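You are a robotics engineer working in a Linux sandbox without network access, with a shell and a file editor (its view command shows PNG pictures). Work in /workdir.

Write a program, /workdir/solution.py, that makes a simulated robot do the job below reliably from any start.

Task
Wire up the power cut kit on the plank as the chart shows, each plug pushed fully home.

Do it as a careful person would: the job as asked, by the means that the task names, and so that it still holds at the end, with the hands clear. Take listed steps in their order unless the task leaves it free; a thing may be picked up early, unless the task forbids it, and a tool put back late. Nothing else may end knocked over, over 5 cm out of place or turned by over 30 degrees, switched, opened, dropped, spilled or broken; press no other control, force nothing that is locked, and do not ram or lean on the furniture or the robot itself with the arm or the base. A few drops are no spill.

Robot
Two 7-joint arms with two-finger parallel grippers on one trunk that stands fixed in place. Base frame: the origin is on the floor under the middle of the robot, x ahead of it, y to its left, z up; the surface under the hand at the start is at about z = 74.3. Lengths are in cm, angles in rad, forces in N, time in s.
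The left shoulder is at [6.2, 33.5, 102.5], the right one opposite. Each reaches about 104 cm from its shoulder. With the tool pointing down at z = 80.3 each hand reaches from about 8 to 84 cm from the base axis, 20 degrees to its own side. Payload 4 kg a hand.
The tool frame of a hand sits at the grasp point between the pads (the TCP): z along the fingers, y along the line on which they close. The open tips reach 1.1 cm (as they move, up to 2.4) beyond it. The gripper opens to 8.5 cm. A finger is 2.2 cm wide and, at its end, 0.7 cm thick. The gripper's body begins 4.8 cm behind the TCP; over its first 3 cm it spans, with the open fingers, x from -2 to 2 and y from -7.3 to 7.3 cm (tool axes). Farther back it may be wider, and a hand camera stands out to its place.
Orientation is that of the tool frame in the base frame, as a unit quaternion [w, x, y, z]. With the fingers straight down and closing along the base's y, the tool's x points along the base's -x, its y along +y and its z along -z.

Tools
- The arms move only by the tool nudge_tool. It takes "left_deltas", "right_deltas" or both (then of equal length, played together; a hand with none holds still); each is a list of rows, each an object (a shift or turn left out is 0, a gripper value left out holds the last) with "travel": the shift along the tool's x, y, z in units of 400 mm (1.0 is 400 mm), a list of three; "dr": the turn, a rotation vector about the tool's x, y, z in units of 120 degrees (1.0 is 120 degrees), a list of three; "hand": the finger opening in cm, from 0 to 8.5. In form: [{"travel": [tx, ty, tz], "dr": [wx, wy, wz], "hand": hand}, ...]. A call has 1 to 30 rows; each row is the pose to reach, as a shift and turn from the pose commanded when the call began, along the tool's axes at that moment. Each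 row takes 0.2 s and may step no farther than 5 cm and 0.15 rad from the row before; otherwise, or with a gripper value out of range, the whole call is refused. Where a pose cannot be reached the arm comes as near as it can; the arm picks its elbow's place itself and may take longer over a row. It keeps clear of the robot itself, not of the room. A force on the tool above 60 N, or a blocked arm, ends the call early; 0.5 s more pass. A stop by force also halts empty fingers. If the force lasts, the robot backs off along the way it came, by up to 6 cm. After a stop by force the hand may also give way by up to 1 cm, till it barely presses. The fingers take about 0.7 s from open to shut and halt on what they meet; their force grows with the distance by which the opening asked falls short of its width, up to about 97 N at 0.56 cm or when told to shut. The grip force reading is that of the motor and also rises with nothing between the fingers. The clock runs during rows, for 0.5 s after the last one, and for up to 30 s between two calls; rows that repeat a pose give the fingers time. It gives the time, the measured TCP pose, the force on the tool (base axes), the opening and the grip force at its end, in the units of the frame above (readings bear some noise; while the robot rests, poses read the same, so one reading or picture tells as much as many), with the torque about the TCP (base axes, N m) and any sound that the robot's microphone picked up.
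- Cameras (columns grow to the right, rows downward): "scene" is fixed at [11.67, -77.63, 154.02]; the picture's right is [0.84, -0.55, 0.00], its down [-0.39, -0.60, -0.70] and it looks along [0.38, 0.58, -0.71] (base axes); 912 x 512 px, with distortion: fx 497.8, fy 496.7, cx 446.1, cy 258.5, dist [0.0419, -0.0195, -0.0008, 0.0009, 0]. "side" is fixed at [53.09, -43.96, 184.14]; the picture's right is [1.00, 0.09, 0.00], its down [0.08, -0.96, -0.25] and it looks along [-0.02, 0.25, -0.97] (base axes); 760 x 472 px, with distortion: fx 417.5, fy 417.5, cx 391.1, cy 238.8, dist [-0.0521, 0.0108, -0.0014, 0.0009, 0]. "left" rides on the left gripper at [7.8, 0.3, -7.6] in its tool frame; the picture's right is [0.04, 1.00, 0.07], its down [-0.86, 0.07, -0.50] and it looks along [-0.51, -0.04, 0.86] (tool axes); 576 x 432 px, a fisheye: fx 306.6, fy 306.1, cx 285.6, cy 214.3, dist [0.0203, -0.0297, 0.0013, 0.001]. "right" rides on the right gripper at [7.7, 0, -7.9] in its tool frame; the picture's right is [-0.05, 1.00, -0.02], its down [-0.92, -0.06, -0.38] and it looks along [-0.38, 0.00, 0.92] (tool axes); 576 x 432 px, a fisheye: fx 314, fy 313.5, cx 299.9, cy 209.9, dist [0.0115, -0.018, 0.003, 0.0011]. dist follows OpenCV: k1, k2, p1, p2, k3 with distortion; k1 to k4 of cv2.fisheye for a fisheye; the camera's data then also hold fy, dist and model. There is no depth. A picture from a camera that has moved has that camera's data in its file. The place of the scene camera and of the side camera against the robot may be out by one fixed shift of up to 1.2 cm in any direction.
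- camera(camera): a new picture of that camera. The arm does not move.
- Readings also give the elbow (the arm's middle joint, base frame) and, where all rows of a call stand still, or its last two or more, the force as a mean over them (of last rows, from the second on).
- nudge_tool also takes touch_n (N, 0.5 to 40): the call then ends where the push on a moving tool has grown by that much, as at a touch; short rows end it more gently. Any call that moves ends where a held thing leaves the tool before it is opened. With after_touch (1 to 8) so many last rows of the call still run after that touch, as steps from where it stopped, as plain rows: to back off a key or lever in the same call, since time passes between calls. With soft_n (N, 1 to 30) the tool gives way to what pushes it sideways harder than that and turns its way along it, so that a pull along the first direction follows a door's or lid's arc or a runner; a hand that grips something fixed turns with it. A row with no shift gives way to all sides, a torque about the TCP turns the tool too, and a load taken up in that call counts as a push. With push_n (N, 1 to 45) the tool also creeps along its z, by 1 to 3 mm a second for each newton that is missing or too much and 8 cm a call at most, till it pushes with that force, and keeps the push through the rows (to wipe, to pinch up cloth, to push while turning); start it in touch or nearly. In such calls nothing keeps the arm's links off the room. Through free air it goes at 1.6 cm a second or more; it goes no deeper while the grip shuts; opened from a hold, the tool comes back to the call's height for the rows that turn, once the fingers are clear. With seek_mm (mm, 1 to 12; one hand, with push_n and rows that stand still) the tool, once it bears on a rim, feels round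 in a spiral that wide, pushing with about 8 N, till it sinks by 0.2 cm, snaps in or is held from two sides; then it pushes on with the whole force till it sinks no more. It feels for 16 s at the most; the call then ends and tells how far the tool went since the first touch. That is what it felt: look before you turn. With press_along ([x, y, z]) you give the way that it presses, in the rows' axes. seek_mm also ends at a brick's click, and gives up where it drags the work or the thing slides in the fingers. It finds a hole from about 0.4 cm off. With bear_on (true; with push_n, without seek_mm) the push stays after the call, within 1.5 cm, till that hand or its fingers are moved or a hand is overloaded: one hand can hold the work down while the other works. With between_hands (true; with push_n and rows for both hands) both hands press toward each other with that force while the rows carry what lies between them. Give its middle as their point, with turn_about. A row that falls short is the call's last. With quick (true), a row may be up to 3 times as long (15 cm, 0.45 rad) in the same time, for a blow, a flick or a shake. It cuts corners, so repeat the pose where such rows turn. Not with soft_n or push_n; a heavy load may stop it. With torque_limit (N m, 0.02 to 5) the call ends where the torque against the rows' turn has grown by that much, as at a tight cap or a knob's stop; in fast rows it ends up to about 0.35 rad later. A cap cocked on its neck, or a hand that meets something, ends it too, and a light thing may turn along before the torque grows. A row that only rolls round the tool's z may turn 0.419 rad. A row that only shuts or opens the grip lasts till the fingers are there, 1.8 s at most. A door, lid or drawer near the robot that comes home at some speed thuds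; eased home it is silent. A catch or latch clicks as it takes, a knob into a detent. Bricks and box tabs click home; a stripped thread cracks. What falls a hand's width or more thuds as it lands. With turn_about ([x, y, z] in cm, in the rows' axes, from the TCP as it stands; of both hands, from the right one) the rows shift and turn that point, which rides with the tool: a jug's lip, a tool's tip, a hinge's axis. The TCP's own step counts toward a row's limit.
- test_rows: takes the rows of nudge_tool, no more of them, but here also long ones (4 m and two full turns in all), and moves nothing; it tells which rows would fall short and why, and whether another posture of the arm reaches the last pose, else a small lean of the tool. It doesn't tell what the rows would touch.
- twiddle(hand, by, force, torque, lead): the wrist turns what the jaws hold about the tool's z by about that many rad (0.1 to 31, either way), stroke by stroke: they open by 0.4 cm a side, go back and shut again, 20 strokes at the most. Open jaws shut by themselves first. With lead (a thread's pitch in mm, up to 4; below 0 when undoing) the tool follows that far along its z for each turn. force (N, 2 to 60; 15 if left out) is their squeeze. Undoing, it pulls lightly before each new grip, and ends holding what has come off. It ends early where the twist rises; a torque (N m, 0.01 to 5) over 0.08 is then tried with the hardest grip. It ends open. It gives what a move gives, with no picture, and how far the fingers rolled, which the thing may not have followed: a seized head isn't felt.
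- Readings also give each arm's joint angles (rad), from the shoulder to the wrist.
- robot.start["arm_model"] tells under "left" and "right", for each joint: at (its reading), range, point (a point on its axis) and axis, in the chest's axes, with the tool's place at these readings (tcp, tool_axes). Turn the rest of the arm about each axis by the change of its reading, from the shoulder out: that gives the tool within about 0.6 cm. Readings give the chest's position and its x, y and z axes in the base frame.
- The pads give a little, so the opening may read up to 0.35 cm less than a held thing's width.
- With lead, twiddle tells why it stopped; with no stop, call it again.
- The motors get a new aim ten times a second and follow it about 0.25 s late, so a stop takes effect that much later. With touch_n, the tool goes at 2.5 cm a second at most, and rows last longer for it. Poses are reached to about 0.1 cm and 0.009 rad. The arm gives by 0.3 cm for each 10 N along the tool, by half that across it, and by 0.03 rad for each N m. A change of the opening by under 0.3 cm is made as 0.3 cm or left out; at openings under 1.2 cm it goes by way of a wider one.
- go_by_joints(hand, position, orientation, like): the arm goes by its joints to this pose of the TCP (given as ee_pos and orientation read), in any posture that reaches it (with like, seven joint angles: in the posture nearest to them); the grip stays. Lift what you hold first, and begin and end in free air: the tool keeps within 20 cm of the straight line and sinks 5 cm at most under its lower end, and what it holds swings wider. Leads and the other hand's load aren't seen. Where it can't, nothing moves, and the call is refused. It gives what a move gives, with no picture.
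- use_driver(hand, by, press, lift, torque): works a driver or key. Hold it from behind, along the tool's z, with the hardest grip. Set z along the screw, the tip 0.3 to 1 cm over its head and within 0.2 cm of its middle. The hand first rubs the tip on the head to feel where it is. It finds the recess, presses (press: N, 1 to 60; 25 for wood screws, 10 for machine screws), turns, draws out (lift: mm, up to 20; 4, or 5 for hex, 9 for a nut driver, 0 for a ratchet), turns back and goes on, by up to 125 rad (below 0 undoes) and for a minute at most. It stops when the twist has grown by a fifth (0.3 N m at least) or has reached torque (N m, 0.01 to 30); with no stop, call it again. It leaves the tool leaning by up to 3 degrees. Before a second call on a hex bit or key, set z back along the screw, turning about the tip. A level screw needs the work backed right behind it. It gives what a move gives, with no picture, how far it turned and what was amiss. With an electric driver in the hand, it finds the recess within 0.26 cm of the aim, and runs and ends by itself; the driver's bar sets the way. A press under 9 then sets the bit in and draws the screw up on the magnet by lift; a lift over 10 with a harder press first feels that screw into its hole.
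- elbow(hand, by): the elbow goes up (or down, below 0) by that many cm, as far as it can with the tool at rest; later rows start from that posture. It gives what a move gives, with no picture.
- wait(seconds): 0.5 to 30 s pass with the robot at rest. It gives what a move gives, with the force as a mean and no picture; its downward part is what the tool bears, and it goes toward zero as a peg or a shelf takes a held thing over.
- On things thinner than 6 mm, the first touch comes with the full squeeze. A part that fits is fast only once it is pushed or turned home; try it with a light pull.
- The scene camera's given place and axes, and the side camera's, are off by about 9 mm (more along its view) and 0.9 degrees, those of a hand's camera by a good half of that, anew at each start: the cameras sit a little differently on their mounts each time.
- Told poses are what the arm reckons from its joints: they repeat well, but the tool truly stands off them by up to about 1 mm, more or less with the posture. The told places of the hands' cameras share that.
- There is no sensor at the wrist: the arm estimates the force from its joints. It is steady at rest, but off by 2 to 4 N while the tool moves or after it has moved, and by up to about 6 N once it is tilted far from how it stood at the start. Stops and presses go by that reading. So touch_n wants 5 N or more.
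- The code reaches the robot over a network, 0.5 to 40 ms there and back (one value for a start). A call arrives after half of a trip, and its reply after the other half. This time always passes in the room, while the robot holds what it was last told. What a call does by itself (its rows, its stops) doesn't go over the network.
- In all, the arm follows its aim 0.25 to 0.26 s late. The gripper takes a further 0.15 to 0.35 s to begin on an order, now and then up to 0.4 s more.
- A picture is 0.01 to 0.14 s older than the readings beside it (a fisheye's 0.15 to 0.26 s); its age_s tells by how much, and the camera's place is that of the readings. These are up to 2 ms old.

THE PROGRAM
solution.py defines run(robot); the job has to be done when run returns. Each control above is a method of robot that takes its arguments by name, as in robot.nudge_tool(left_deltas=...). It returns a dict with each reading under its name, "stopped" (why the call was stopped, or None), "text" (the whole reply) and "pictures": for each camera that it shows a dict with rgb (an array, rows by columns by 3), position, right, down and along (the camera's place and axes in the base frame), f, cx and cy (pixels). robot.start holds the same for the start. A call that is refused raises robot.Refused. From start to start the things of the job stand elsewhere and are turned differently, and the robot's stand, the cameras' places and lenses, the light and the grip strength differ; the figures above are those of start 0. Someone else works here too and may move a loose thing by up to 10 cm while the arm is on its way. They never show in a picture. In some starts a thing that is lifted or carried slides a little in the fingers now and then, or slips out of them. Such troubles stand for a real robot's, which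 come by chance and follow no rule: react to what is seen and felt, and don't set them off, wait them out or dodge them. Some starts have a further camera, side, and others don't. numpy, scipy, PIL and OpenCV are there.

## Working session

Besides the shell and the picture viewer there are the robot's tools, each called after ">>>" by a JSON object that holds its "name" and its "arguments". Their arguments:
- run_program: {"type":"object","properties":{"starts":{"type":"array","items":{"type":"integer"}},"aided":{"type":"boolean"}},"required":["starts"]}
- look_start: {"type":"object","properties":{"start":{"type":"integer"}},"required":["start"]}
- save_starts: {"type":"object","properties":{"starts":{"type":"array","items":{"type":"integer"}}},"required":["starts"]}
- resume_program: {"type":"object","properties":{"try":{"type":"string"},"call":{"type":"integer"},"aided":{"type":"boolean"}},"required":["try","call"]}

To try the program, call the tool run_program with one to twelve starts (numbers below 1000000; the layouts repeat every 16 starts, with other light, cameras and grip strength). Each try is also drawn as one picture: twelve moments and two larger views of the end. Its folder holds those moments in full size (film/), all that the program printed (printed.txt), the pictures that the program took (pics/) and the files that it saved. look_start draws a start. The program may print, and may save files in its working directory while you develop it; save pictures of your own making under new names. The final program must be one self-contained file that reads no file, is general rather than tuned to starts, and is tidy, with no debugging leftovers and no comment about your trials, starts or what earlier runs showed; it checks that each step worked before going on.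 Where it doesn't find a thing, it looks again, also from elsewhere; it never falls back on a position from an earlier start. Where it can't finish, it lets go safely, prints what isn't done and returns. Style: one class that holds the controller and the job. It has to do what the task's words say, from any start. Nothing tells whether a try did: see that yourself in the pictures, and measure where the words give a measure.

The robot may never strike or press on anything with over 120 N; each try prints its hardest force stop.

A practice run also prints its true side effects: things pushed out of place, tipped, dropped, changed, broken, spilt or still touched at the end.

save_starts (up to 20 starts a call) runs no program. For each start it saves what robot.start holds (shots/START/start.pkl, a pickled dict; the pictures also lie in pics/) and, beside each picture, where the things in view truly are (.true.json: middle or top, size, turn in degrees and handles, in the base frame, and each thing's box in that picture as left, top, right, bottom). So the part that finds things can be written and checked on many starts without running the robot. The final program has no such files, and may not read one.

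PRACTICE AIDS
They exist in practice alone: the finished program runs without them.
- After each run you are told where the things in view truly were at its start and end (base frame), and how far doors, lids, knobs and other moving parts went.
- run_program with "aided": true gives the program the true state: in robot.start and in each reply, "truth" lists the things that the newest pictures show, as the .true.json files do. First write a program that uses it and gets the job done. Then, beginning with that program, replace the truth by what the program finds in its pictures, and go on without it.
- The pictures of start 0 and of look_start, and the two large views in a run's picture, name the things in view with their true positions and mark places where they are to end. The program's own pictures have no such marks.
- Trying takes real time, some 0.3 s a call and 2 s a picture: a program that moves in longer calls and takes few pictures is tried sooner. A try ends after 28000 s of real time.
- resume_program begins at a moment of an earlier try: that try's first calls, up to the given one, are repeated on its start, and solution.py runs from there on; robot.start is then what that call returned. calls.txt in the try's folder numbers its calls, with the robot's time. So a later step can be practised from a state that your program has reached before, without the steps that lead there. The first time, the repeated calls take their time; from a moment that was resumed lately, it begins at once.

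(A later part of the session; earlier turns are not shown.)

```bash
cd /workdir && cat src/00_head.py src/10_geom.py src/20_arms.py
```

```text
"""Wires up the power cut kit: five leads, each from the battery unit to its device.

Lengths are in cm, angles in rad, forces in N.

Kit frame: its origin lies on the table under the battery unit's middle socket, x points into
the sockets, y runs to the left along the plank, z is up.
Hand pose: [x, y, z, heading, lean, roll] in the base frame. At zero angles the fingers point
down with the camera on the +x side; lean swings the fingers toward the heading, roll turns
the hand about the heading.
Plug pose: [x, y, z, heading, pitch, roll] of the middle of the plug's body, tip toward the heading.
"""
from itertools import product

import cv2
import numpy as np
from scipy.optimize import least_squares
from scipy.spatial.transform import Rotation

HANDS = ("left", "right")
UP = np.array([0.0, 0.0, 1.0])
DEG = np.pi / 180

# The chart: each lead's two sockets, the left one first.
CHART = {"red": ("solar panel", "PANEL"), "black": ("radio", "RADIO"),
         "yellow": ("PHONES", "phone dock"), "green": ("LAMP 1", "green lamp"),
         "blue": ("LAMP 2", "blue lamp")}
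LEAD_OF = {name: lead for lead, names in CHART.items() for name in names}

# The leads: hue, its spread and the colour's strength; half the length, width and height of a plug's body.
LEAD_TINTS = {"red": (0, 25, 0.45), "yellow": (52, 22, 0.6), "green": (135, 45, 0.25), "blue": (222, 35, 0.45)}
FLAT_LEADS = ("black", "yellow")
FLAT_BODY, ROUND_BODY = (1.2, 0.83, 0.49), (1.25, 0.6, 0.6)
TIP_LENGTH, SEATED = 2.22, 1.27  # from the middle of the body to the tip, and to the socket's mouth when home
CABLE = 0.4
LEAD_REACH = 29.0  # from a socket, with slack to spare

# The kit's build: each socket's place along the plank, and boxes (front, right, back, left, top) round its parts.
SOCKETS = {"solar panel": 37.5, "radio": 24.0, "PANEL": 9.0, "RADIO": 4.5, "PHONES": 0.0,
           "LAMP 1": -4.5, "LAMP 2": -9.0, "phone dock": -19.6, "green lamp": -30.2, "blue lamp": -40.3}
SOCKET_HEIGHT = 4.75
KIT_BOXES = np.array([(-1.3, -48, 12, 46, 1.7), (0, 33.5, 7, 41.5, 7.5), (1.5, 30, 13, 45, 12), (4, 30, 13, 45, 16),
                      (8, 30, 13, 45, 20), (0, 16, 6, 26.5, 11.8), (3, 15, 5, 18.5, 24), (0, -12.2, 11, 12.2, 11.4),
                      (4, -8, 8, 8, 14), (0, -23.5, 9, -15.5, 10.7), (0, -33.8, 7, -27, 9), (1.2, -33, 6, -27.6, 16),
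                      (0, -44.3, 7, -37.4, 9), (1.2, -43.5, 6, -38, 16), (21, -65, 40, 65, 60)])
TABLE_GUESS = 74.3
PLANK_FRONT, TABLE_FRONT, TABLE_SIDE = -1.8, -30.0, 62.5
BRINK = 4.5  # the strip along the table's edges from which one lead could sweep another one off

# The hand: balls (x, y, z, radius in the tool frame) round its body, wrist and camera.
HAND_BALLS = np.array([(0, -4.1, -6.3, 2.3), (0, 4.1, -6.3, 2.3), (0, 0, -6.5, 3), (0, 0, -10.5, 4.4),
                       (0, 0, -15, 4.7), (0, 0, -20, 4.7), (0, 0, -25, 5), (0, 0, -31, 6),
                       (7.8, 0, -7.7, 2.5), (5, 0, -10, 2.5), (5, -2.5, -18, 3), (5, 2.5, -18, 3)])
FINGER_WIDTH, FINGER_THICKNESS, FINGER_REACH = 2.2, 0.7, 2.4
WIDE_OPEN, EMPTY = 8.5, 0.02
WRIST_LENGTH = 31.0
WRIST_REACH = (27.0, 72.0)
SPREAD = 6.0  # the opening that parts the strands of a folded lead
SIGHT_LINE = 12 * DEG  # off the fingers' direction, where the camera sees past them

# The grasp for plugging in: the hand's lean, and the TCP's place from the middle of the plug's body.
LEAN = 30 * DEG
GRASP_OFFSET = np.array([-1.3, 0, 2.1])
CANT = 17 * DEG  # about how far a twisted cable rolls a flat plug off its face
NOSE_UP = 3 * DEG  # makes up for the wrist's give under the push
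HOVER, CARRY_HEIGHT, STANDOFF = 4.0, 9.0, 1.3
PUSHES = ((18, 3), (27, 4.5), (36, 5), (44, 6))  # each with the degrees of rocking
ENTERED = 0.3  # the depth from which a tip is surely in its socket
SEAT_GAP = 0.5  # the most that a plug seems to stand out when it is home

CELL = 0.15  # of the top views
OUTLINE = 60  # points on a plug's outline
PLUG_MATCH = 0.9  # the least match of a plug on a top view
HOPELESS = -1.0  # the match, marked down for each fruitless try, at which a doubtful end is given up
CROWDED = 0.5  # the least colour that counts as something in the fingers' way
ROUNDS = 60


class KitWirer:
    """The controller of both arms and the job."""

    def __init__(self, robot):
        self.robot = robot
        self.now = robot.start
        self.sounds = ""
        self.plugged = {}  # for each socket with a plug in it, the gap at which it was last seen
        self.setbacks = {lead: [] for lead in CHART}  # where each lead was handled without getting plugged in
        self.taken_at = None
        self.kit_origin, self.kit_heading, self.table = None, None, TABLE_GUESS
        self.kit_views, self.socket, self.sightings = [], {}, {}
        self.views, self.maps, self.ends = [], {}, []
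        self.shoulder, self.aim, self.mount, self.mount_error = {}, {}, {}, {}
        for hand in HANDS:
            model = robot.start["arm_model"][hand]
            self.shoulder[hand] = np.add(model["point"][1], robot.start["chest position"])
            wrist_roll = model["at"][6] * model["axis"][6][2]
            self.aim[hand] = self.measured(hand, near=wrist_roll)
            place, axes = self.aim[hand][:3], self.tool_axes(self.aim[hand])
            picture = robot.start["pictures"][hand]
            self.mount[hand] = axes.T @ (picture["position"] - place)
            self.mount_error[hand] = np.zeros(6)

    # ------------------------------------------------------------------ geometry

    @staticmethod
    def wrap(angle, near=0.0):
        return (angle - near + np.pi) % (2 * np.pi) - np.pi + near

    @staticmethod
    def grid(*axes):
        return np.stack(np.meshgrid(*axes, indexing="ij"), -1).reshape(-1, len(axes)).astype(float)

    @staticmethod
    def turn(heading, pitch=0.0, roll=0.0):
        """Axes (as columns: ahead, left, up) of something with these angles."""
        (a, b, c), (sa, sb, sc) = np.cos([heading, pitch, roll]), np.sin([heading, pitch, roll])
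        return (np.array([[a, -sa, 0], [sa, a, 0], [0, 0, 1]]) @ np.array([[1, 0, 0], [0, c, -sc], [0, sc, c]])
                @ np.array([[b, 0, -sb], [0, 1, 0], [sb, 0, b]]))

    def tool_axes(self, pose):
        return self.turn(*pose[3:]) * [1, -1, -1]

    def plug_axes(self, pose):
        return self.turn(*pose[3:5]) @ self.turn(0, 0, pose[5])

    def to_base(self, points):
        return self.kit_origin + np.asarray(points, float) @ self.turn(self.kit_heading).T

    def to_kit(self, points):
        return (np.asarray(points, float) - self.kit_origin) @ self.turn(self.kit_heading)

    def shifted(self, pose, way):
        """The pose, shifted along the kit's axes."""
        return pose + np.r_[self.turn(self.kit_heading) @ way, 0, 0, 0]

    def at_height(self, pose, height):
        return np.r_[pose[:2], self.table + height, pose[3:]]

    @staticmethod
    def apart(first, second):
        """The level distance between places or poses."""
        return np.linalg.norm(first[..., :2] - second[..., :2], axis=-1)

    @staticmethod
    def between(poses, step):
        """Small steps through the poses, after the first one."""
        steps = []
        for start, end in zip(poses, poses[1:]):
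            way = end - start
            swing = np.hypot(abs(way[3]) + 0.6 * abs(way[4]), np.hypot(way[4], way[5]))
            count = int(np.ceil(max(np.linalg.norm(way[:3]) / step, swing / 0.14, 1)))
            steps += [start + way * (k + 1) / count for k in range(count)]
        return steps

    def clearance(self, pose, opening):
        """How far the hand stays from the kit and the plugs in it."""
        if self.kit_origin is None:
            return np.inf
        fingers = [(0, side * (opening / 2 + out), z, radius)
                   for side in (-1, 1) for out, z, radius in ((0, 1.5, 1.1), (0.5, -1, 1.5), (1.4, -3.5, 2))]
        balls = np.r_[HAND_BALLS, fingers]
        plugs = [(-4.5, SOCKETS[name] - 0.7, 0, SOCKETS[name] + 0.7, 5.3) for name in self.plugged]
        boxes = np.array([*KIT_BOXES, *plugs])
        places = self.to_kit(pose[:3] + balls[:, :3] @ self.tool_axes(pose).T)[:, None]
        nearest = np.clip(places, np.pad(boxes[:, :2], ((0, 0), (0, 1))), boxes[:, 2:])
        return (np.linalg.norm(places - nearest, axis=2) - balls[:, 3:]).min()

    def free_way(self, poses, opening):
        return all(self.clearance(pose, opening) > 0.2 for pose in self.between(poses, 2))

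    def fingertips(self, pose, opening, width=0.0):
        """Points that the ends of the fingers sweep as they shut from the opening to the width."""
        aside = np.linspace(width / 2, opening / 2 + FINGER_THICKNESS, 8)
        points = self.grid(np.linspace(-0.5, 0.5, 11) * FINGER_WIDTH, np.r_[-aside, aside], [FINGER_REACH])
        return pose[:3] + points @ self.tool_axes(pose).T

    def off_table(self, pose, opening, gap):
        """The pose, raised as far as the fingertips need to keep the gap to the table."""
        lowest = self.fingertips(pose, opening)[:, 2].min()
        return self.shifted(pose, UP * max(self.table + gap - lowest, 0))

    # ---------------------------------------------------------------------- arms

    def call(self, control, **arguments):
        """Uses a control of the robot and notes its readings. A refused call counts as one that was stopped."""
        try:
            reply = getattr(self.robot, control)(**arguments)
        except self.robot.Refused as refusal:
            reply = {"stopped": f"refused: {refusal}"}
        self.now = {**self.now, **reply}
        self.sounds += str(reply.get("heard") or "")
        return reply

    def heard(self, sound):
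        """Whether the microphone has picked up the sound since the last time of asking."""
        found, self.sounds = sound in self.sounds, self.sounds.replace(sound, "")
        return found

    def measured(self, hand, near=None):
        w, x, y, z = self.now[hand + "_orientation"]
        axes = Rotation.from_quat([x, y, z, w]).as_matrix() * [1, -1, -1]
        heading = self.wrap(np.arctan2(-axes[0, 1], axes[1, 1]), self.aim[hand][3] if near is None else near)
        return np.r_[self.now[hand + "_ee_pos"], heading, np.arctan2(axes[2, 0], axes[2, 2]), np.arcsin(axes[2, 1])]

    def force(self, hand):
        return np.array(self.now[hand + "_force"], float)

    def opening(self, hand):
        return self.now[hand + "_opening"]

    def bearing(self, hand, place):
        way = place[:2] - self.shoulder[hand][:2]
        return np.arctan2(way[1], way[0])

    def rows(self, hand, poses):
        """The poses as rows of nudge_tool."""
        start, axes = self.aim[hand][:3], self.tool_axes(self.aim[hand])
        return [{"travel": (axes.T @ (pose[:3] - start) / 40).tolist(),
                 "dr": (Rotation.from_matrix(axes.T @ self.tool_axes(pose)).as_rotvec() / (120 * DEG)).tolist()}
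                for pose in poses]

    def move(self, hand, *targets, step=4.0, opening=None, **options):
        """Goes through the poses on straight lines. Tells whether it got there without a stop."""
        poses = self.between([self.aim[hand], *targets], step)
        for first in range(0, len(poses), 30):
            part = poses[first:first + 30]
            rows = self.rows(hand, part)
            if opening is not None:
                rows = [dict(row, hand=float(opening)) for row in rows]
            stopped = self.call("nudge_tool", **{hand + "_deltas": rows}, **options)["stopped"]
            self.aim[hand] = part[-1]
            miss = self.measured(hand) - part[-1]
            give = 0.6 + 0.07 * np.linalg.norm(self.force(hand))
            if stopped or np.linalg.norm(miss[:3]) > give or np.linalg.norm(miss[3:]) > 0.08:
                self.aim[hand] = self.measured(hand, near=part[len(part) // 2][3])
                return False
        return True

    def settle(self, hand):
        """Lets the free hand come to rest, and keeps its aim in step with where it is."""
        self.call("wait", seconds=0.7)
        miss = self.measured(hand) - self.aim[hand]
        self.aim[hand] = self.aim[hand] + miss * np.where(np.abs(miss) > [0.12] * 3 + [0.01] * 3, 0.9, 0.3)

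    def grip(self, hand, opening):
        self.call("nudge_tool", **{hand + "_deltas": [{"hand": float(opening)}]})
        return self.opening(hand)

    def chain(self, hand, joints):
        """The tool's place and axes at these joint angles, and how each joint moves it."""
        model = self.robot.start["arm_model"][hand]
        axes, shift, points, ways = np.eye(3), np.array(self.now["chest position"], float), [], []
        for point, axis, angle in zip(np.array(model["point"]), np.array(model["axis"]), joints - model["at"]):
            points.append(axes @ point + shift)
            ways.append(axes @ axis)
            turn = cv2.Rodrigues(axis * angle)[0]
            shift, axes = shift + axes @ (point - turn @ point), axes @ turn
        place = axes @ model["tcp"] + shift
        rates = np.hstack([np.cross(ways, place - points) / 30, ways]).T
        return place, axes @ np.transpose(model["tool_axes"]), rates

    def posture(self, hand, pose):
        """Joint angles with the elbow up that reach the pose with room to spare, or None."""
        model, axes = self.robot.start["arm_model"][hand], self.tool_axes(pose)
        wrist = pose[:3] - WRIST_LENGTH * axes[:, 2]
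        if not WRIST_REACH[0] < np.linalg.norm(wrist - self.shoulder[hand]) < WRIST_REACH[1]:
            return None
        bearing = self.bearing(hand, wrist)
        joints = np.array([model["axis"][0][2] * bearing, 0.7, 0, 1.5, 0, 0.9,
                           model["axis"][6][2] * (pose[3] - bearing)])
        for count in range(24):
            place, turned, rates = self.chain(hand, joints)
            miss = np.r_[(pose[:3] - place) / 30, cv2.Rodrigues(axes @ turned.T)[0].ravel()]
            pull = -joints * [0, 0, 0.5, 0, 0.15, 0, 0] * (count < 18)
            change = pull + rates.T @ np.linalg.solve(rates @ rates.T + 1e-3 * np.eye(6), miss - rates @ pull)
            joints = joints + change / max(1.0, np.abs(change).max() / 0.4)
        low, high = np.transpose(model["range"])
        spare = min((joints - low).min(), (high - joints).min())
        return joints if np.linalg.norm(miss) < 0.01 and spare > 0.08 else None

    def unwound(self, hand, pose):
        """The pose with its heading in the turn that the wrist can make."""
        pose = np.array(pose, float)
        pose[3] = self.wrap(pose[3], self.bearing(hand, pose[:3] - WRIST_LENGTH * self.tool_axes(pose)[:, 2]))
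        return pose

    def straighten(self, hand, pose):
        """Takes the empty hand to the pose by its joints, into the posture with the elbow up."""
        joints = self.posture(hand, pose)
        if joints is None:
            return False
        x, y, z, w = Rotation.from_matrix(self.tool_axes(pose)).as_quat()
        self.call("go_by_joints", hand=hand, position=pose[:3].tolist(), orientation=[w, x, y, z], like=joints.tolist())
        self.aim[hand] = self.unwound(hand, self.measured(hand)) if self.now["stopped"] else pose.copy()
        return not self.now["stopped"]

    def contorted(self, hand):
        joints = self.posture(hand, self.aim[hand])
        return joints is None or np.abs(joints - self.now[hand + "_joint angles"]).max() > 1.0

    def reachable(self, hand, pose, opening):
        return self.clearance(pose, opening) > 0.3 and self.posture(hand, pose) is not None

    def nearest_hands(self, place):
        return sorted(HANDS, key=lambda hand: self.apart(self.shoulder[hand], place))

    def rest_pose(self, hand):
        x, y = self.shoulder[hand][:2]
        return np.array([x + 30, y + 14 * np.sign(y), self.table + 34, 0, 0, 0])

    def park(self, hand):
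        """Takes the empty hand out of the way, and unwinds its arm there if need be."""
        pose = self.rest_pose(hand)
        if np.abs(self.aim[hand] - pose).max() > 2 or abs(self.aim[hand][3]) > 0.1:
            self.move(hand, *self.over_the_top(hand, pose), step=4.8)
            self.unwind(hand)

    def unwind(self, hand):
        """Brings a contorted arm to rest with its elbow up. A flipped wrist turns back best while it is straight."""
        pose = self.rest_pose(hand)
        if self.contorted(hand) and not self.straighten(hand, pose):
            stretched = np.r_[self.shoulder[hand][:2] + [52, 0], self.table + 42, 0, 60 * DEG, 0]
            self.move(hand, stretched)
            self.straighten(hand, stretched)
            self.move(hand, pose)

    def over_the_top(self, hand, pose):
        """A way for the empty hand to the pose, above the leads and clear of the kit."""
        for height in (11, 16, 22, 28):
            way = [self.at_height(end, max(height, end[2] - self.table)) for end in (self.aim[hand], pose)]
            if self.free_way(way, WIDE_OPEN):
                break
        return way + [pose]

    def travel(self, hand, pose, opening):
        """Takes the empty hand to the pose, with the other hand out of its way."""
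        self.park(HANDS[hand == "left"])
        for last_try in (False, True):
            rise, *way = self.over_the_top(hand, pose)
            if rise[2] > self.aim[hand][2] + 1:
                self.move(hand, rise)
            if self.move(hand, *way, step=4.8, opening=opening) and (last_try or not self.contorted(hand)):
                return True
            self.park(hand)
        return False

    def looking_at(self, hand, place, target, heading):
        """The hand pose that shows the target to its camera at the place; all in the kit frame."""
        way = np.subtract(target, place) @ self.turn(heading)
        lean = np.arcsin(way[0] / np.linalg.norm(way)) + SIGHT_LINE
        pose = np.r_[self.to_base(place), self.kit_heading + heading, lean, np.arctan2(way[1], -way[2])]
        pose[:3] -= self.tool_axes(pose) @ self.mount[hand]
        return self.unwound(hand, pose)

    def look_from(self, hand, place, target, *headings):
        """A list with the picture taken from there at the first heading that serves; empty if none does."""
        for heading in headings:
            pose = self.looking_at(hand, place, target, heading)
            if self.reachable(hand, pose, WIDE_OPEN) and self.travel(hand, pose, WIDE_OPEN):
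                return [self.look(hand)]
        return []
```

```bash
cd /workdir && cat src/50_leads.py; cat src/exp_edge.py; cat mkexp.sh; cat src/exp_head.py
```

```text
    # ------------------------------------------------------------- seeing the leads

    def hand_mask(self, view):
        """Where the hand's own fingers, or the lens's rim, hide the room."""
        rows, columns = np.indices(view["rgb"].shape[:2])
        mask = (np.hypot(columns - view["cx"], rows - view["cy"]) > 0.93 * view["f"]).astype(np.uint8)
        pose, half = view["hand_pose"], view["opening"] / 2
        tip = self.finger_reach(view["opening"])
        links = ((1.2, half - 0.05, half + 0.9, 4, -0.1), (1.6, half, half + 2.6, 6, 1.6), (2.1, 0, half + 3.6, 8, 3.6))
        for side, (x, inner, outer, back, front) in product((-1, 1), links):
            box = self.grid([-x, x], side * np.linspace(inner, outer, 4), [tip - back, tip - front])
            pixels = self.project(view, pose[:3] + box @ self.tool_axes(pose).T)
            cv2.fillConvexPoly(mask, cv2.convexHull(pixels[pixels[:, 0] > -999].round().astype(np.int32)), 1)
        return mask > 0

    @staticmethod
    def finger_reach(opening):
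        """How far the fingertips reach beyond the TCP."""
        return FINGER_REACH - 1.3 * (opening / WIDE_OPEN) ** 2.8

    def table_mask(self, view):
        """Where the view shows the table in front of the plank."""
        mask = np.zeros(view["rgb"].shape[:2], np.uint8)
        tile = self.grid([0, 1], [0, 1], [0]) * [(PLANK_FRONT - TABLE_FRONT) / 7, 5, 0]
        corners = self.grid(TABLE_FRONT + tile[-1, 0] * np.arange(7), np.arange(-TABLE_SIDE, TABLE_SIDE, 5), [0])
        for pixels in self.project(view, self.to_base(corners[:, None] + tile)):
            if pixels.min() > -999:
                cv2.fillConvexPoly(mask, cv2.convexHull(pixels.round().astype(np.int32)), 1)
        return mask > 0

    def against_table(self, view):
        """The picture's colours as multiples of the bare table's colour nearby."""
        rgb = cv2.GaussianBlur(view["rgb"].astype(np.float32), (0, 0), 0.6) + 1
        table = self.table_mask(view) & ~self.hand_mask(view)
        white = np.median(rgb[table] if table.any() else rgb.reshape(-1, 3), 0)
        ratio = rgb / white
        for least in (0.55, 0.85):
            bare = (table & (ratio.min(2) > least) & (ratio.min(2) > 0.85 * ratio.max(2))).astype(np.float32)
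            share = cv2.blur(bare, (71, 71))[..., None] + 0.01
            ratio = rgb * share / (cv2.blur(rgb * bare[..., None], (71, 71)) + 0.01 * white)
        return ratio

    def lead_colours(self, view):
        """How much each pixel looks like each lead, from 0 to about 1, and under "clear" where that can be told."""
        if "leads" not in view:
            hue, saturation, value = cv2.split(cv2.cvtColor(self.against_table(view), cv2.COLOR_RGB2HSV))
            chroma = saturation * value - 0.06
            leads = {lead: np.clip(chroma / strength, 0, 1) * (np.abs(self.wrap((hue - tint) * DEG)) < width * DEG)
                     for lead, (tint, width, strength) in LEAD_TINTS.items()}
            leads["black"] = np.clip(np.log(0.8 / value) / 0.7, 0, 1.5) * np.clip((0.4 - saturation) / 0.12, 0, 1)
            leads["clear"] = (self.table_mask(view) & ~self.hand_mask(view)).astype(np.float32)
            view["leads"] = leads
        return view["leads"]

    def map_leads(self, views, height=0.6):
        """Top views of the table, one for each lead, with rows along the kit's x and columns along its y."""
        x, y = np.meshgrid(np.arange(TABLE_FRONT - 3, 2, CELL), np.arange(-TABLE_SIDE, TABLE_SIDE, CELL), indexing="ij")
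        points = self.to_base(np.stack([x, y, 0 * x + height], -1))
        sums, total = dict.fromkeys(CHART, 0), np.full(x.shape, 1e-7)
        for view in views:
            colours = self.lead_colours(view)
            seen = self.sample(view, np.dstack([colours[name] for name in (*CHART, "clear")]), points)
            weight = seen[..., -1] * (30 / np.linalg.norm(points - view["place"], axis=2)) ** 12
            total = total + weight
            for index, lead in enumerate(CHART):
                sums[lead] = sums[lead] + weight * np.minimum(seen[..., index], 1)
        return {lead: (sums[lead] / total).astype(np.float32) for lead in CHART}

    def on_map(self, top_view, points):
        """The top view's values under the points (rows x columns x 3)."""
        cells = (self.to_kit(points)[..., 1::-1] - [-TABLE_SIDE, TABLE_FRONT - 3]) / CELL
        return cv2.remap(top_view, cells.astype(np.float32), None, cv2.INTER_LINEAR)

    def best_matches(self, top_view, zones, least, apart):
        """Where a pattern of weighted zones fits the top view: (match, x, y, heading), the best first."""
        x, y = np.meshgrid(*[CELL * np.arange(-25, 26)] * 2, indexing="ij")
        best, headings, found = np.zeros_like(top_view), np.zeros(top_view.shape), []
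        for heading in np.arange(-180, 180, 7.5) * DEG:
            ahead, aside = x * np.cos(heading) + y * np.sin(heading), np.abs(y * np.cos(heading) - x * np.sin(heading))
            pattern = 0
            for back, front, inner, outer, weight in zones:
                inside = np.minimum(np.minimum(ahead - back, front - ahead), np.minimum(aside - inner, outer - aside))
                zone = np.clip(inside / CELL + 0.5, 0, 1)
                pattern = pattern + weight * zone / zone.sum()
            match = cv2.filter2D(top_view, -1, pattern.astype(np.float32), borderType=cv2.BORDER_CONSTANT)
            headings[match > best], best = heading, np.maximum(match, best)
        while best.max() > least and len(found) < 30:
            row, column = np.unravel_index(best.argmax(), best.shape)
            place = self.to_base([TABLE_FRONT - 3 + row * CELL, -TABLE_SIDE + column * CELL, 0])
            found.append((float(best.max()), *place[:2], headings[row, column] + self.kit_heading))
            cv2.circle(best, (int(column), int(row)), int(apart / CELL), 0, -1)
        return found

    def find_plugs(self, top_view, lead):
        """This lead's ends on its top view as (match, pose). A plug matches by about 1, a bare cable by less."""
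        length, width, height = self.body(lead)
        beyond = 2.5 if lead == "black" else length + 0.35
        zones = [(0.1 - length, length - 0.1, -1, width - 0.05, 0.6),  # the body
                 (0.1 - length, length - 0.1, 0.3, width - 0.05, 0.5),  # its flanks
                 (-3.0, -1.5, -1, 0.2, 0.3),  # the cable
                 (-2.6, -1.6, 0.5, width + 0.3, -0.25),  # beside the cable
                 (-length, length, width + 0.3, width + 0.6, -0.3),  # beside the body
                 (beyond, beyond + 1, -1, 0.4, -0.45)]  # ahead of it
        plugs = []
        for match, x, y, heading in self.best_matches(top_view, zones, 0.3, 1.0):
            pose = np.array([x, y, self.table + height, heading, 0, 0])
            offsets = [np.abs((pose - other)[:3] @ self.turn(other[3])) for _, other in plugs]
            if not any(ahead < 2.6 and aside < 1.6 * width for ahead, aside, _ in offsets):
                plugs.append((match, pose))
        return plugs

    def trace(self, top_view, plug):
        """Poses along the cable behind a plug on its top view, 1 cm apart, each heading toward the plug."""
        poses, bends = [np.r_[plug[:3] - 2 * self.turn(plug[3])[:, 0], plug[3], 0, 0]], np.linspace(-0.8, 0.8, 21)
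        while len(poses) < 40:
            headings = poses[-1][3] + bends
            ways = np.c_[np.cos(headings), np.sin(headings), 0 * bends]
            colour = self.on_map(top_view, poses[-1][:3] - np.linspace(0.5, 2, 9)[:, None, None] * ways).mean(0)
            best = np.argmax(colour * (1 - 0.6 * bends ** 2))
            if colour[best] < 0.15:
                break
            poses.append(np.r_[poses[-1][:3] - ways[best], headings[best], 0, 0])
        return [self.at_height(pose, CABLE / 2) for pose in poses]

    def occupied(self, views, points, leads):
        """How surely one of the leads is at each point (rows x columns x 3): all views must show it there."""
        seen = [np.full(points.shape[:2], np.nan)]
        for view in views:
            colours = self.lead_colours(view)
            shown = np.where(colours["clear"] > 0, np.max([colours[lead] for lead in leads], 0), np.float32("nan"))
            seen.append(self.sample(view, shown, points, np.nan))
        return np.nan_to_num(np.fmin.reduce(seen))

    @staticmethod
    def body(lead):
        """Half the length, width and height of the body of this lead's plugs."""
        return np.array(FLAT_BODY if lead in FLAT_LEADS else ROUND_BODY)

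    def width(self, lead, plug):
        """The width of the plug's body as it lies."""
        return 2 * np.abs(self.turn(0, 0, plug[5])[1]) @ self.body(lead)

    def resting(self, lead, plug):
        """The plug's pose with its body down on the table."""
        return self.at_height(plug, np.abs(self.plug_axes(plug)[2]) @ self.body(lead))

    def body_edges(self, view, lead, pose, reach):
        """Points on the body's outline, their outward ways in the view, the edges there, and how many were sought."""
        half, axes = self.body(lead), self.plug_axes(pose)
        corners = (self.grid(*[[-1, 1]] * 3)[:, None] * (half - 0.11 * (1 - np.eye(3)))).reshape(-1, 3)
        pixels = self.project(view, pose[:3] + corners @ axes.T)
        ring = cv2.convexHull(pixels.astype(np.float32), returnPoints=False).ravel()
        ring = np.r_[ring, ring[0]]
        sides = np.diff(pixels[ring], axis=0)
        run = np.r_[0, np.cumsum(np.linalg.norm(sides, axis=1) + 1e-6)]
        stops = (np.arange(OUTLINE) + 0.5) / OUTLINE * run[-1]
        points = np.column_stack([np.interp(stops, run, corners[ring, axis]) for axis in range(3)])
        outward = (sides[:, ::-1] * [1, -1] / np.diff(run)[:, None])[np.searchsorted(run, stops) - 1]

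        sight = (view["place"] - pose[:3]) @ axes
        depth = np.linspace(-1.5, 1.5, 13)
        ahead, aside, up = np.moveaxis(points[:, None] + depth[:, None] * sight / np.linalg.norm(sight), -1, 0)
        boot = (ahead < 0.2 - half[0]) & (np.hypot(aside, up) < 0.45)
        tip = (ahead > half[0] - 0.2) & (np.abs(aside) < half[1] - 0.2) & (np.abs(up) < 0.33) & (depth > 0)

        steps = np.arange(-reach - 1, reach + 1.1, 0.25)
        lines = self.project(view, pose[:3] + points @ axes.T)[:, None] + steps[:, None] * outward[:, None]
        colour, clear = (cv2.remap(self.lead_colours(view)[name], lines.astype(np.float32), None, cv2.INTER_CUBIC)
                         for name in (lead, "clear"))
        drop = (colour[:, :-8] - colour[:, 8:]) * (colour[:, :-8] > 0.5)
        best = (drop * (1 - 0.3 * (steps[4:-4] / reach) ** 2)).argmax(1)
        each = np.arange(OUTLINE)
        wanted = ~(boot | tip).any(1) & (clear[:, 0] > 0.5)
        found = wanted & (drop[each, best] > 0.2) & (best > 0) & (best < drop.shape[1] - 1)
        return points[found], outward[found], lines[each, best + 4][found], wanted.sum()

    def fit_plug(self, views, lead, pose, level=False):
        """The plug's pose that fits its outline in the views, and the share of the outline that was seen.

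        With level, the plug keeps the height, pitch and roll of the pose."""
        start = state = np.r_[pose, 1.0, 0.4]  # then the plug's size, and how far edges bleed outward in pixels
        free = 0.01 if level else 1
        slack = np.array([1, 1, 0.5 * free, 0.5, 0.2 * free, 0.3 * free, 0.02, 0.2])
        corners = self.grid(*[[-1, 1]] * 3) * self.body(lead)

        def misses(trial):
            axes = self.plug_axes(trial) * trial[6]
            return np.concatenate([((self.project(view, trial[:3] + points @ axes.T) - edges) * outward).sum(1)
                                   for view, (points, outward, edges, _) in zip(views, outlines)]) + trial[7]

        def residuals(trial):
            sunk = self.table - trial[2] - corners @ self.plug_axes(trial)[2]
            return np.r_[misses(trial), (trial - start) / slack, np.tile(np.maximum(8 * sunk, 0), 8)]

        for reach in (8, 6, 4, 3, 3):
            outlines = [self.body_edges(view, lead, state[:6], reach) for view in views]
            state = least_squares(residuals, state, loss="cauchy", f_scale=reach / 3, x_scale=slack, max_nfev=6).x
        wanted = max(sum(outline[3] for outline in outlines), OUTLINE / 2)
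        return state[:6], np.exp(-misses(state) ** 2 / 2).sum() / wanted

    def measure_plug(self, views, lead, guess):
        """The plug's pose as the views show it near the guess, or None. It may lie flat, tilted or on an edge."""
        lying = self.resting(lead, np.r_[guess[:4], 0, 0])
        ahead = np.r_[self.turn(guess[3])[:, 0], 0, 0, 0]
        fits = [self.fit_plug(views, lead, lying + shift * ahead, level=True) for shift in (-0.4, 0.4)]
        lying = max(fits, key=lambda fit: fit[1])[0]

        tilted, share = self.fit_plug(views, lead, lying)
        tilted[5] = 0
        lift = tilted[2] - self.resting(lead, tilted)[2]
        if abs(tilted[4]) > 3.5 * DEG or lift > 0.3:
            fits.append((tilted if lift > 0.2 else self.resting(lead, tilted), share - 0.02))

        roll = (90 if lead in FLAT_LEADS else 45) * DEG
        on_edge, share = self.fit_plug(views, lead, self.resting(lead, np.r_[lying[:5], roll]))
        if abs(on_edge[5] - roll) < 25 * DEG and on_edge[2] > self.resting(lead, on_edge)[2] - 0.3:
            fits.append((np.r_[on_edge[:5], roll], share - 0.09))

        plug, share = max(fits, key=lambda fit: fit[1])
        beyond = np.outer([1, -1], np.linspace(1.6, 2.8, 5))[..., None] * self.plug_axes(plug)[:, 0]
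        cable_ahead, cable_behind = self.occupied(views, plug[:3] + beyond, [lead]).mean(1)
        if cable_ahead > cable_behind + 0.2:
            plug[3:5] = plug[3] + np.pi, -plug[4]
        return plug if share > 0.45 else None

np.set_printoptions(precision=2,suppress=True,linewidth=200)
def run(robot):
    robot.start['pictures']={c:robot.camera(camera=c)['pictures'][c] for c in HANDS}
    k=KitWirer(robot); k.kit_origin=np.array(KIT[0]); k.kit_heading=KIT[1]; k.table=KIT[0][2]; h=HAND; ims=[]
    def see():
        k.look_from(h,(-13,Y,24),(-14,Y,0),0); v=k.look(h); ims.append(v['rgb'][60:330,110:470,::-1])
        t=min([t for t in k.now['truth'] if t['name']==LEAD+' plug'],key=lambda t:t['centre'][2])
        k.table=k.kit_origin[2]=min(k.table,t['foot_top_z'][0]) if len(ims)>1 else min(t['foot_top_z'][0],k.table+.1)
        p=np.r_[t['centre'],(t['yaw']+90)*DEG,0,0]
        a,b=k.occupied([v],p[:3]+np.outer([1,-1],np.linspace(1.6,2.8,5))[...,None]*k.turn(p[3])[:,0],[LEAD]).mean(1)
        if a>b: p[3]+=np.pi
        p[3]=k.wrap(p[3]); print('plug',k.to_kit(p[:3]),round((p[3]-k.kit_heading)/DEG),np.array(t['foot_top_z'])-k.table,t['tilt'])
        cv2.imwrite('exp.png',np.hstack(ims)); return p
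    p=see()
    for kind,roll,yaw in PLAN:
        back=1.9+FINGER_WIDTH/2-.55 if kind=='boot' else 0; op=1.3 if back else 2.6
        g=np.r_[p[:2],k.table+.6,p[3],0,-np.sign(roll)*27*DEG*(back>0)]; g[:3]-=back*k.turn(p[3])[:,0]+(FINGER_REACH-(.1 if back else 1))*k.tool_axes(g)[:,2]
        g=k.unwound(h,k.off_table(k.at_height(g,0),op,0 if back else .1))
        k.travel(h,k.shifted(g,HOVER*UP),op); k.settle(h); k.take(h,g); print(kind,roll,yaw,'open',k.opening(h),end=' ')
        tip=g[:3]+2*k.tool_axes(g)[:,2]; way=[]
        for y in (0,yaw/2,yaw):
            q=np.r_[tip,g[3]+y*DEG,0,roll*DEG]; q[:3]-=2*k.tool_axes(q)[:,2]; way.append(k.off_table(q,2,1.0))
        print([round(float(k.clearance(q,3)),1) for q in way],end=' ')
        if min(k.clearance(q,3) for q in way)<.3: way=[k.shifted(q,[min(k.clearance(q,3) for q in way)*1.5-1,0,0]) for q in way]
        print(k.move(h,np.r_[way[0][:3],g[3:]],*way,step=2,touch_n=14),end=' '); k.let_go(h); p=see()
        if p[2]-k.table<.6: break
#!/bin/bash
(cat src/[0-9]*.py src/exp_edge.py; echo "$1") > solution.py

import pickle, time
SLACK=.1
np.set_printoptions(precision=2,suppress=True,linewidth=200)
def run(robot):
    t0=time.time()
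    k=KitWirer(robot); D={'truth':robot.start['truth'],'stages':[],'held':[]}
    cl=k.call; LOG=open('log.txt','w'); S=[]
    def log(*a): print(*a,file=LOG,flush=True)
    def call(c,**kw):
        r=cl(c,**kw); h=kw.get('hand') or ('left' if 'left_deltas' in kw else 'right')
        if c!='wait': log('  ',c[:5],h,k.measured(h),k.force(h),np.array(k.now[h+'_joint angles']),k.opening(h),k.now['clock'],(k.now['stopped'] or '')[:70],k.now.get('heard') or '')
        return r
    k.call=call
    lk=k.look
    def look(c):
        v=lk(c)
        if c in HANDS: v['joints']=k.now[c+'_joint angles']
        return v
    k.look=look
    D['start']=[k.view_of(c,p) for c,p in robot.start['pictures'].items()]
    k.find_kit(D['start']); D['kit']=(k.kit_origin,k.kit_heading); D['robot']={a:b for a,b in robot.start.items()}
    for h in HANDS: k.straighten(h,k.rest_pose(h))
    D['cal']=k.socket_views('left')+k.socket_views('right')
    log(k.fit_sockets(D['cal']),k.dbg[1:],k.table)
    k.table=np.median([t['foot_top_z'][0] for t in D['truth'] if t['name'].endswith('plug')]); k.kit_origin[2]=k.table; log(k.table)
    ahead=k.turn(k.kit_heading)[:,0]
```

```bash
cd /workdir && ./mkexp.sh "KIT=([70.68,-2.31,73.37],0.0275); HAND='left'; Y=3; LEAD='yellow'; PLAN=[('boot',50,0),('boot',50,0),('boot',-50,0),('boot',-50,0)]"; ls runs | tail -12
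```

```text
037_start79
037_start80
037_start84
037_start99
038_start112
038_start113
038_start114
038_start115
038_start116
038_start117
038_start118
038_start119
```

>>> {"name": "resume_program", "arguments": {"try": "038_start116", "call": 1064, "aided": true}}

```text
start 116: the program ran to its end; ended at 2062 s after 80 calls; force stops 0; side effects: none; picture: runs/039_start116/film.png
truly, at the start (base frame, cm): red lead middle [55.7, 25.4, 73.7]; red plug middle [54.9, 13.0, 74.0], turned -173.0 degrees; red plug middle [59.3, 13.5, 74.0], turned -173.0 degrees; black lead middle [50.1, 25.1, 73.7]; black plug middle [44.3, 16.6, 73.8], turned 153.0 degrees; black plug middle [48.1, 15.2, 73.8], turned 160.0 degrees; yellow lead middle [58.3, -14.5, 73.7]; yellow plug middle [60.8, -6.6, 73.8], turned 14.0 degrees; yellow plug middle [57.6, -4.2, 73.8], turned -9.0 degrees; green lead middle [56.8, -38.5, 74.1]; green plug middle [48.6, -42.8, 74.2], turned 129.0 degrees; green plug middle [52.4, -50.5, 74.0], turned 170.0 degrees; blue lead middle [59.5, -31.4, 73.7]; blue plug middle [51.5, -21.9, 74.0], turned 62.0 degrees; blue plug middle [64.1, -17.7, 74.0], turned -16.0 degrees
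truly, at the end (base frame, cm): red lead middle [59.7, 20.9, 75.3]; red plug middle [69.1, 6.7, 78.0], turned -90.0 degrees; red plug middle [68.4, 35.2, 78.0], turned -88.0 degrees; black lead middle [61.5, 8.6, 74.3]; black plug middle [68.4, -0.3, 73.9], turned -147.0 degrees; black plug middle [50.7, 7.4, 73.8], turned 85.0 degrees; yellow lead middle [59.3, -3.0, 73.7]; yellow plug middle [68.1, -3.1, 74.2], turned -94.0 degrees; yellow plug middle [67.6, -8.0, 73.9], turned -110.0 degrees; green lead middle [59.1, -19.7, 74.8]; green plug middle [54.4, -36.4, 74.0], turned 146.0 degrees; green plug middle [69.4, -9.7, 74.6], turned -49.0 degrees; blue lead middle [62.7, -26.9, 76.0]; blue plug middle [69.6, -11.3, 78.0], turned -89.0 degrees; blue plug middle [70.5, -42.2, 78.0], turned -90.0 degrees; wiring chart middle [96.2, -6.1, 94.3], turned -88.0 degrees
plug [-3.24 -5.6   0.6 ] -22 [0.  1.2] 88
boot 50 0 open 0.0 [-1.0, -1.0, -1.0] False plug [-3.24 -5.6   0.6 ] -22 [0.  1.2] 88
boot 50 0 open 0.0 [-1.0, -1.0, -1.0] False plug [-3.24 -5.6   0.6 ] -22 [0.  1.2] 88
boot -50 0 open 0.0 [-5.8, -5.8, -5.8] True plug [-3.24 -5.6   0.6 ] -22 [0.  1.2] 88
boot -50 0 open 0.0 [-5.8, -5.8, -5.8] True plug [-3.24 -5.6   0.6 ] -22 [0.  1.2] 88
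```

```bash
cd /workdir; ls runs/039_start116; cat runs/039_start116/printed.txt | head; sed -n 1055,1070p runs/038_start116/calls.txt | cut -c1-160; wc -l runs/038_start116/calls.txt
```

```text
calls.txt
exp.png
film
film.png
pics
printed.txt
solution.py
plug [-3.24 -5.6   0.6 ] -22 [0.  1.2] 88
boot 50 0 open 0.0 [-1.0, -1.0, -1.0] False plug [-3.24 -5.6   0.6 ] -22 [0.  1.2] 88
boot 50 0 open 0.0 [-1.0, -1.0, -1.0] False plug [-3.24 -5.6   0.6 ] -22 [0.  1.2] 88
boot -50 0 open 0.0 [-5.8, -5.8, -5.8] True plug [-3.24 -5.6   0.6 ] -22 [0.  1.2] 88
boot -50 0 open 0.0 [-5.8, -5.8, -5.8] True plug [-3.24 -5.6   0.6 ] -22 [0.  1.2] 88
1055 1867.5 s nudge_tool
1056 1868.7 s wait
1057 1868.7 s camera
1058 1870.5 s nudge_tool
1059 1871.7 s wait
1060 1871.7 s camera
1061 1873.7 s nudge_tool
1062 1876.2 s nudge_tool
1063 1877.4 s wait
1064 1877.4 s camera
1065 1879.8 s nudge_tool
1066 1881.0 s wait
1067 1881.0 s camera
1068 1884.6 s nudge_tool
1069 1885.8 s wait
1070 1885.8 s camera
2356 runs/038_start116/calls.txt
```

View /workdir/runs/039_start116/exp.png

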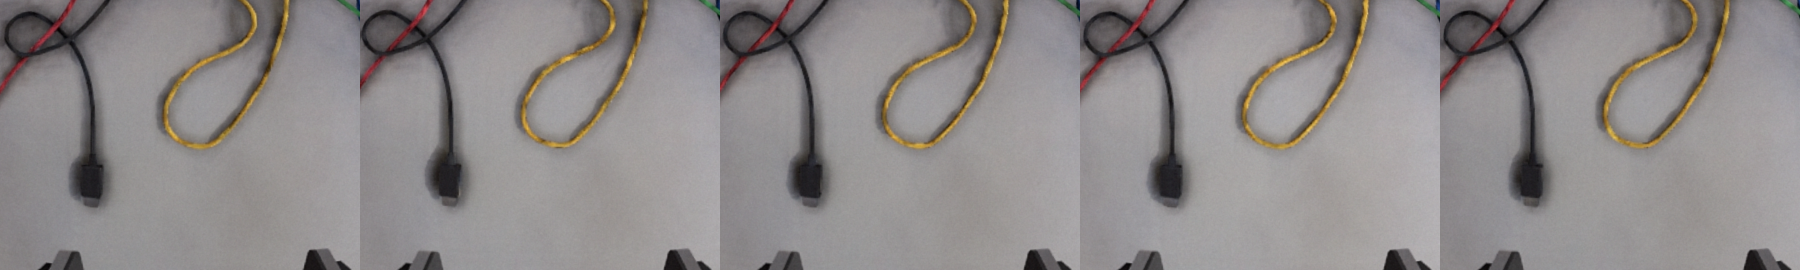

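```bash
cd /workdir && cp final_v4.py solution.py && cat t_fin.py && ls runs/038_start116/pics | wc -l && cat sec.sh && cat sv.py && cat src/devrun.py
```

```text
import sys,json
from dev import *
d,ref=sys.argv[1:3]; names=sys.argv[3].split(',')
k,ev=loadrun(ref); k.mount_error={h:np.zeros(6) for h in HANDS}
pics=sorted([p for p in glob.glob('runs/%s/pics/*.png'%d) if '/000_' not in p],key=lambda f:int(f.split('/')[-1].split('_')[0]))
V=[]
for p in pics:
    j=json.load(open(p[:-3]+'json')); h=p.split('_')[-1][:-4]; v=k.view_of(h,j); v['file']=p; v['at']=k.to_kit(v['place']); V.append(v)
def rgb(v): v['rgb']=cv2.imread(v['file'])[...,::-1].copy(); return v
ims=[]
for n in names:
    y=k.to_kit(k.socket[n])[1]
    S=[(i,v) for i,v in enumerate(V) if abs(v['at'][0]+2)<.7 and abs(v['at'][2]-23)<.7 and abs(abs(v['at'][1]-y)-5)<.35 and np.linalg.norm(k.project(v,k.socket[n])[0]-v['cx'])<40]
    print(n,[i for i,v in S])
    for i,v in S[-6:]:
        im,_=crop(k,rgb(v),k.shifted(np.r_[k.socket[n],0,0,0],[-1.5,0,0]),50,2.4); cv2.putText(im,'%s %d'%(n,i),(3,15),0,.5,(0,255,255),1); ims.append(im)
montage(ims,'v/a.png',6)
ims=[]
S=[(i,v) for i,v in enumerate(V) if np.linalg.norm(v['at']-[-12,float(sys.argv[4]),36])<1.5]
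print(len(S),len(V))
for i,v in S[::max(len(S)//20,1)][:24]:
    x=np.arange(6,-32,-.2); u=np.arange(float(sys.argv[4])+25,float(sys.argv[4])-25,-.2)
    im=k.sample(v,bgr(rgb(v)),k.to_base(np.stack(np.broadcast_arrays(x[:,None],u[None],.5),-1))); cv2.putText(im,str(i),(3,185),0,.5,(0,255,255),1); ims.append(im)
montage(ims,'v/b.png',6)
1076
#!/bin/bash
# sec.sh run round [grep]
awk -v n=$2 '/^=====/{p=($2==n)} p' runs/$1/log.txt | sed -E 's/ +/ /g; s/stopped in row [0-9]+ \([a-z]+ hand\): //; s/nudge //' | sed -E "s, J .*,," | cut -c1-150 | grep -E "${3:-.}"
from dev import *
import sys
ims=[]
for a in sys.argv[1:]:
    d,ns,*u=a.split(':'); ns=list(map(int,ns.split(','))); k,ev=loadrun(d); n=-1; U=(float(u[0])+30,float(u[0])-30) if u else (60,-60); c=.16
    px=lambda p:(int((U[0]-k.to_kit(p[:3])[1])/c),int((6-k.to_kit(p[:3])[0])/c))
    for e in ev:
        if e[0]=='survey':
            n+=1
            if n in ns: im=ortho(k,e[1],c,U); im=(255*(im/255.)**.75).astype(np.uint8); cv2.putText(im,'%s/%d'%(d[9:],n),(2,255),0,.5,(0,255,255),1); ims.append(im)
        if e[0]=='shift' and n in ns and e[5]: cv2.arrowedLine(im,px(e[5][1]),px(e[5][3]),(255,255,255),1)
        if e[0]=='close' and n in ns: cv2.circle(im,px(e[3]),16,(255,255,255),1)
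montage(ims,'v/a.png',4 if u else 2)

import pickle, time
np.set_printoptions(precision=2,suppress=True,linewidth=200)
SABOTAGE=False
class Dev(KitWirer):
    def __init__(k,robot):
        k.LOG=open('log.txt','w'); k.D={'start':{a:b for a,b in robot.start.items()},'ev':[]}; k.S=[]; k.T=[]; k.name=None; k.nok=0
        super().__init__(robot)
    def log(k,*a): print(*a,file=k.LOG,flush=True)
    def kp(k,p): return np.r_[k.to_kit(p[:3]),(p[3]-k.kit_heading)/DEG,p[4:]/DEG] if k.kit_origin is not None else p
    def call(k,c,**kw):
        r=super().call(c,**kw); h=kw.get('hand') or ('left' if 'left_deltas' in kw else 'right'); st=r.get('stopped') or ''; hd=r.get('heard') or ''
        if c=='camera': k.T=[t for t in r.get('truth',[]) if t['name'].endswith('plug')]
        if c not in('wait','camera') or hd:
            k.log('  ',c[:5],h[0],k.kp(k.measured(h)),k.force(h),k.opening(h),k.now['clock'],kw.get('push_n',''),st[:90],hd,'SHORT' if 'out of reach' in r.get('text','') else '','J',np.round(k.now[h+'_joint angles'],1))
            if 'out of reach' in r.get('text','') and kw.get('push_n'): k.S.append('[short]')
            if st and 'as was asked' not in st and not kw.get('seek_mm'): k.S.append('' if 'no way' in st else '[blk]' if 'blocked' in st and kw.get('push_n') else '[STOP %s]'%st[8:80])
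        if hd and hd!='snap': k.S.append('[%s]'%hd)
        return r
    def look(k,c):
        v=super().look(c); v['truth']=k.T; v['jpg']=cv2.imencode('.webp',v['rgb'],[cv2.IMWRITE_WEBP_QUALITY,98])[1]; k.V=getattr(k,'V',[])[-1:]+[v]; return v
    def ev(k,kind,views,*a): k.D['ev'].append((kind,[{x:y for x,y in v.items() if x not in('rgb','leads')} for v in views],*a))
    def survey(k,*a):
        super().survey(*a); k.ev('survey',k.views,dict(k.plugged))
        if a[0]!=12: k.S.append(' again')
    def work_on(k,m,e,n):
        k.name=n; k.log('=====',len([1 for x in k.D['ev'] if x[0]=='survey'])-1,n,round(m,2),k.kp(e)); k.S.append(' '+n.replace(' ','')[:5]+':'); super().work_on(m,e,n)
    def measure_plug(k,V,lead,g):
        p=super().measure_plug(V,lead,g); t=k.near(g,lead); k.ev('close',V,lead,g,p)
        k.log('FIT',len(V),None if p is None else k.kp(p),'true',None if t is None else k.kp(t))
        if p is None: k.S.append('nofit,')
        return p
    def plan_shift(k,V,p,n,w):
        r=super().plan_shift(V,p,n,w); k.ev('shift',V,n,p,w,r); k.log('SHIFT',r and (r[0],k.kp(r[1]),r[2],k.kp(r[3]))); k.S.append('(%s)'%k.why(V,p,n,w) if r else 'noplan,'); return r
    def why(k,V,p,n,whole):
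        w=k.width(LEAD_OF[n],p); g=k.plug_grasp('left',p,w)
        return 'brink' if k.on_the_brink(LEAD_OF[n],p) else '-' if not whole else 'edge' if p[5]>1 else 'tilt' if abs(p[4])>60*DEG else 'kit' if k.clearance(g,w+1)<.3 else 'crowd' if k.crowding(V,g,w+.5,w)>=CROWDED else 'reach' if not k.plan_plugging(V,p,n) else 'tried'
    def take(k,h,g):
        r=super().take(h,g); k.log('TAKE',round(r,2),k.opening(h))
        if r>.2 or k.opening(h)<.1 and k.S[-1]!='(spread)': k.S.append('take%.1f/%.1f,'%(r,k.opening(h)))
        return r
    def grip_anew(k,h,l,p):
        a=k.opening(h); r=super().grip_anew(h,l,p); k.S.append('anew%.2f>%.2f,'%(a,k.opening(h))); return r
    def spread(k,h,p):
        k.S.append('(spread)'); k.log('SPREAD',k.kp(p)); k.ev('shift',[],None,p,0,(h,p,0,p+np.r_[2*k.turn(p[3])[:,0],0,0,0])); super().spread(h,p)
    def put_aside(k,h,n):
        k.S.append('aside%.2f,'%k.opening(h)); super().put_aside(h,n)
    def carry(k,h,g):
        r=super().carry(h,g)
        if not r: k.S.append('carryX(%s),'%(k.now['stopped'] or '')[30:44])
        return r
    def rock(k,h,n,tip,push,a):
        super().rock(h,n,tip,push,a); k.log('ROCK',push,k.tip_place(h,n,tip)); k.S.append('.' if a==2 else '%d'%(push//9-2+(push>40)))
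    def insert(k,h,n,tip):
        if 'truth' in k.robot.start:
            v=k.look(h); t=k.near(k.aim[h],LEAD_OF[n]); k.ev('held',[v],n,tip)
            if t is not None: k.log('HELD',n,'tip err',(t[:3]+TIP_LENGTH*k.turn(k.kit_heading,t[4])[:,0]-k.socket[n])@k.turn(k.kit_heading)-k.tip_place(h,n,tip),k.kp(t)[3:5])
        k.nok+=1
        if SABOTAGE and k.nok==1:
            k.S.append('<over edge>'); p=k.at_height(k.aim[h],9); p[4]=0; p=k.shifted(p,[-8,0,0]); q=k.shifted(p,[-40-k.to_kit(p[:3])[0],0,0]); k.move(h,p,q,k.at_height(q,4),step=2.5,touch_n=12); k.grip(h,5); k.move(h,k.at_height(q,16)); k.grip(h,0); return False
        if SABOTAGE and k.nok==6:
            k.S.append('<drop>'); k.grip(h,4); k.settle(h); k.grip(h,0); return False
        r=super().insert(h,n,tip); k.S.append('' if r else 'FAIL,')
        if SABOTAGE and r and k.nok in(3,4,8):
            k.S.append('<half>'); d=k.tip_place(h,n,tip)[0]
            for i in range(20):
                k.move(h,k.shifted(k.aim[h],[-.12,0,-.025]))
                if k.tip_place(h,n,tip)[0]<d-.45: break
            k.aim[h]=k.measured(h); k.relax(h,np.zeros(3))
        return r
    def near(k,p,lead):
        T=[t for t in k.T if t['name'].startswith(lead)]
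        if not T: return None
        t=min(T,key=lambda t:np.linalg.norm(np.array(t['centre'])-p[:3])); return np.r_[t['centre'],(t['yaw']+90)*DEG,(t['tilt']-90)*DEG,0]
    def press_again(k,n,g):
        k.S.append('AGAIN%.2f,'%g); super().press_again(n,g)
    def seat_gap(k,n):
        g=super().seat_gap(n); t=k.near(k.socket[n],LEAD_OF[n]); k.ev('seat',k.V,n,g)
        if g is None and n in k.plugged: k.S.append('GONE,')
        k.log('SEAT',n,g and round(g,2),None if t is None else (t[:3]-k.socket[n])@k.turn(k.kit_heading)); return g
    def wire_up(k):
        if k.robot.start['clock']>0:
            k.plugged=dict.fromkeys(DONE,0.)
            for i in range(NRES): k.work_on(*k.find_end())
            return
        if SABOTAGE:
            for n in SOCKETS: k.seat_gap(n)
        super().wire_up()
ROUNDS=45; DONE=['PHONES']; NRES=2
def run(robot):
    if robot.start['clock']>0: robot.start['pictures']={c:robot.camera(camera=c)['pictures'][c] for c in ('left','right','scene')}
    t0=time.time(); k=Dev(robot)
    try: k.run()
    finally:
        k.D['state']={a:getattr(k,a,None) for a in ('kit_heading','table','kit_origin','mount_error','socket','sightings')}
        pickle.dump(k.D,open('data.pkl','wb')); print(''.join(k.S),round(time.time()-t0))
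```

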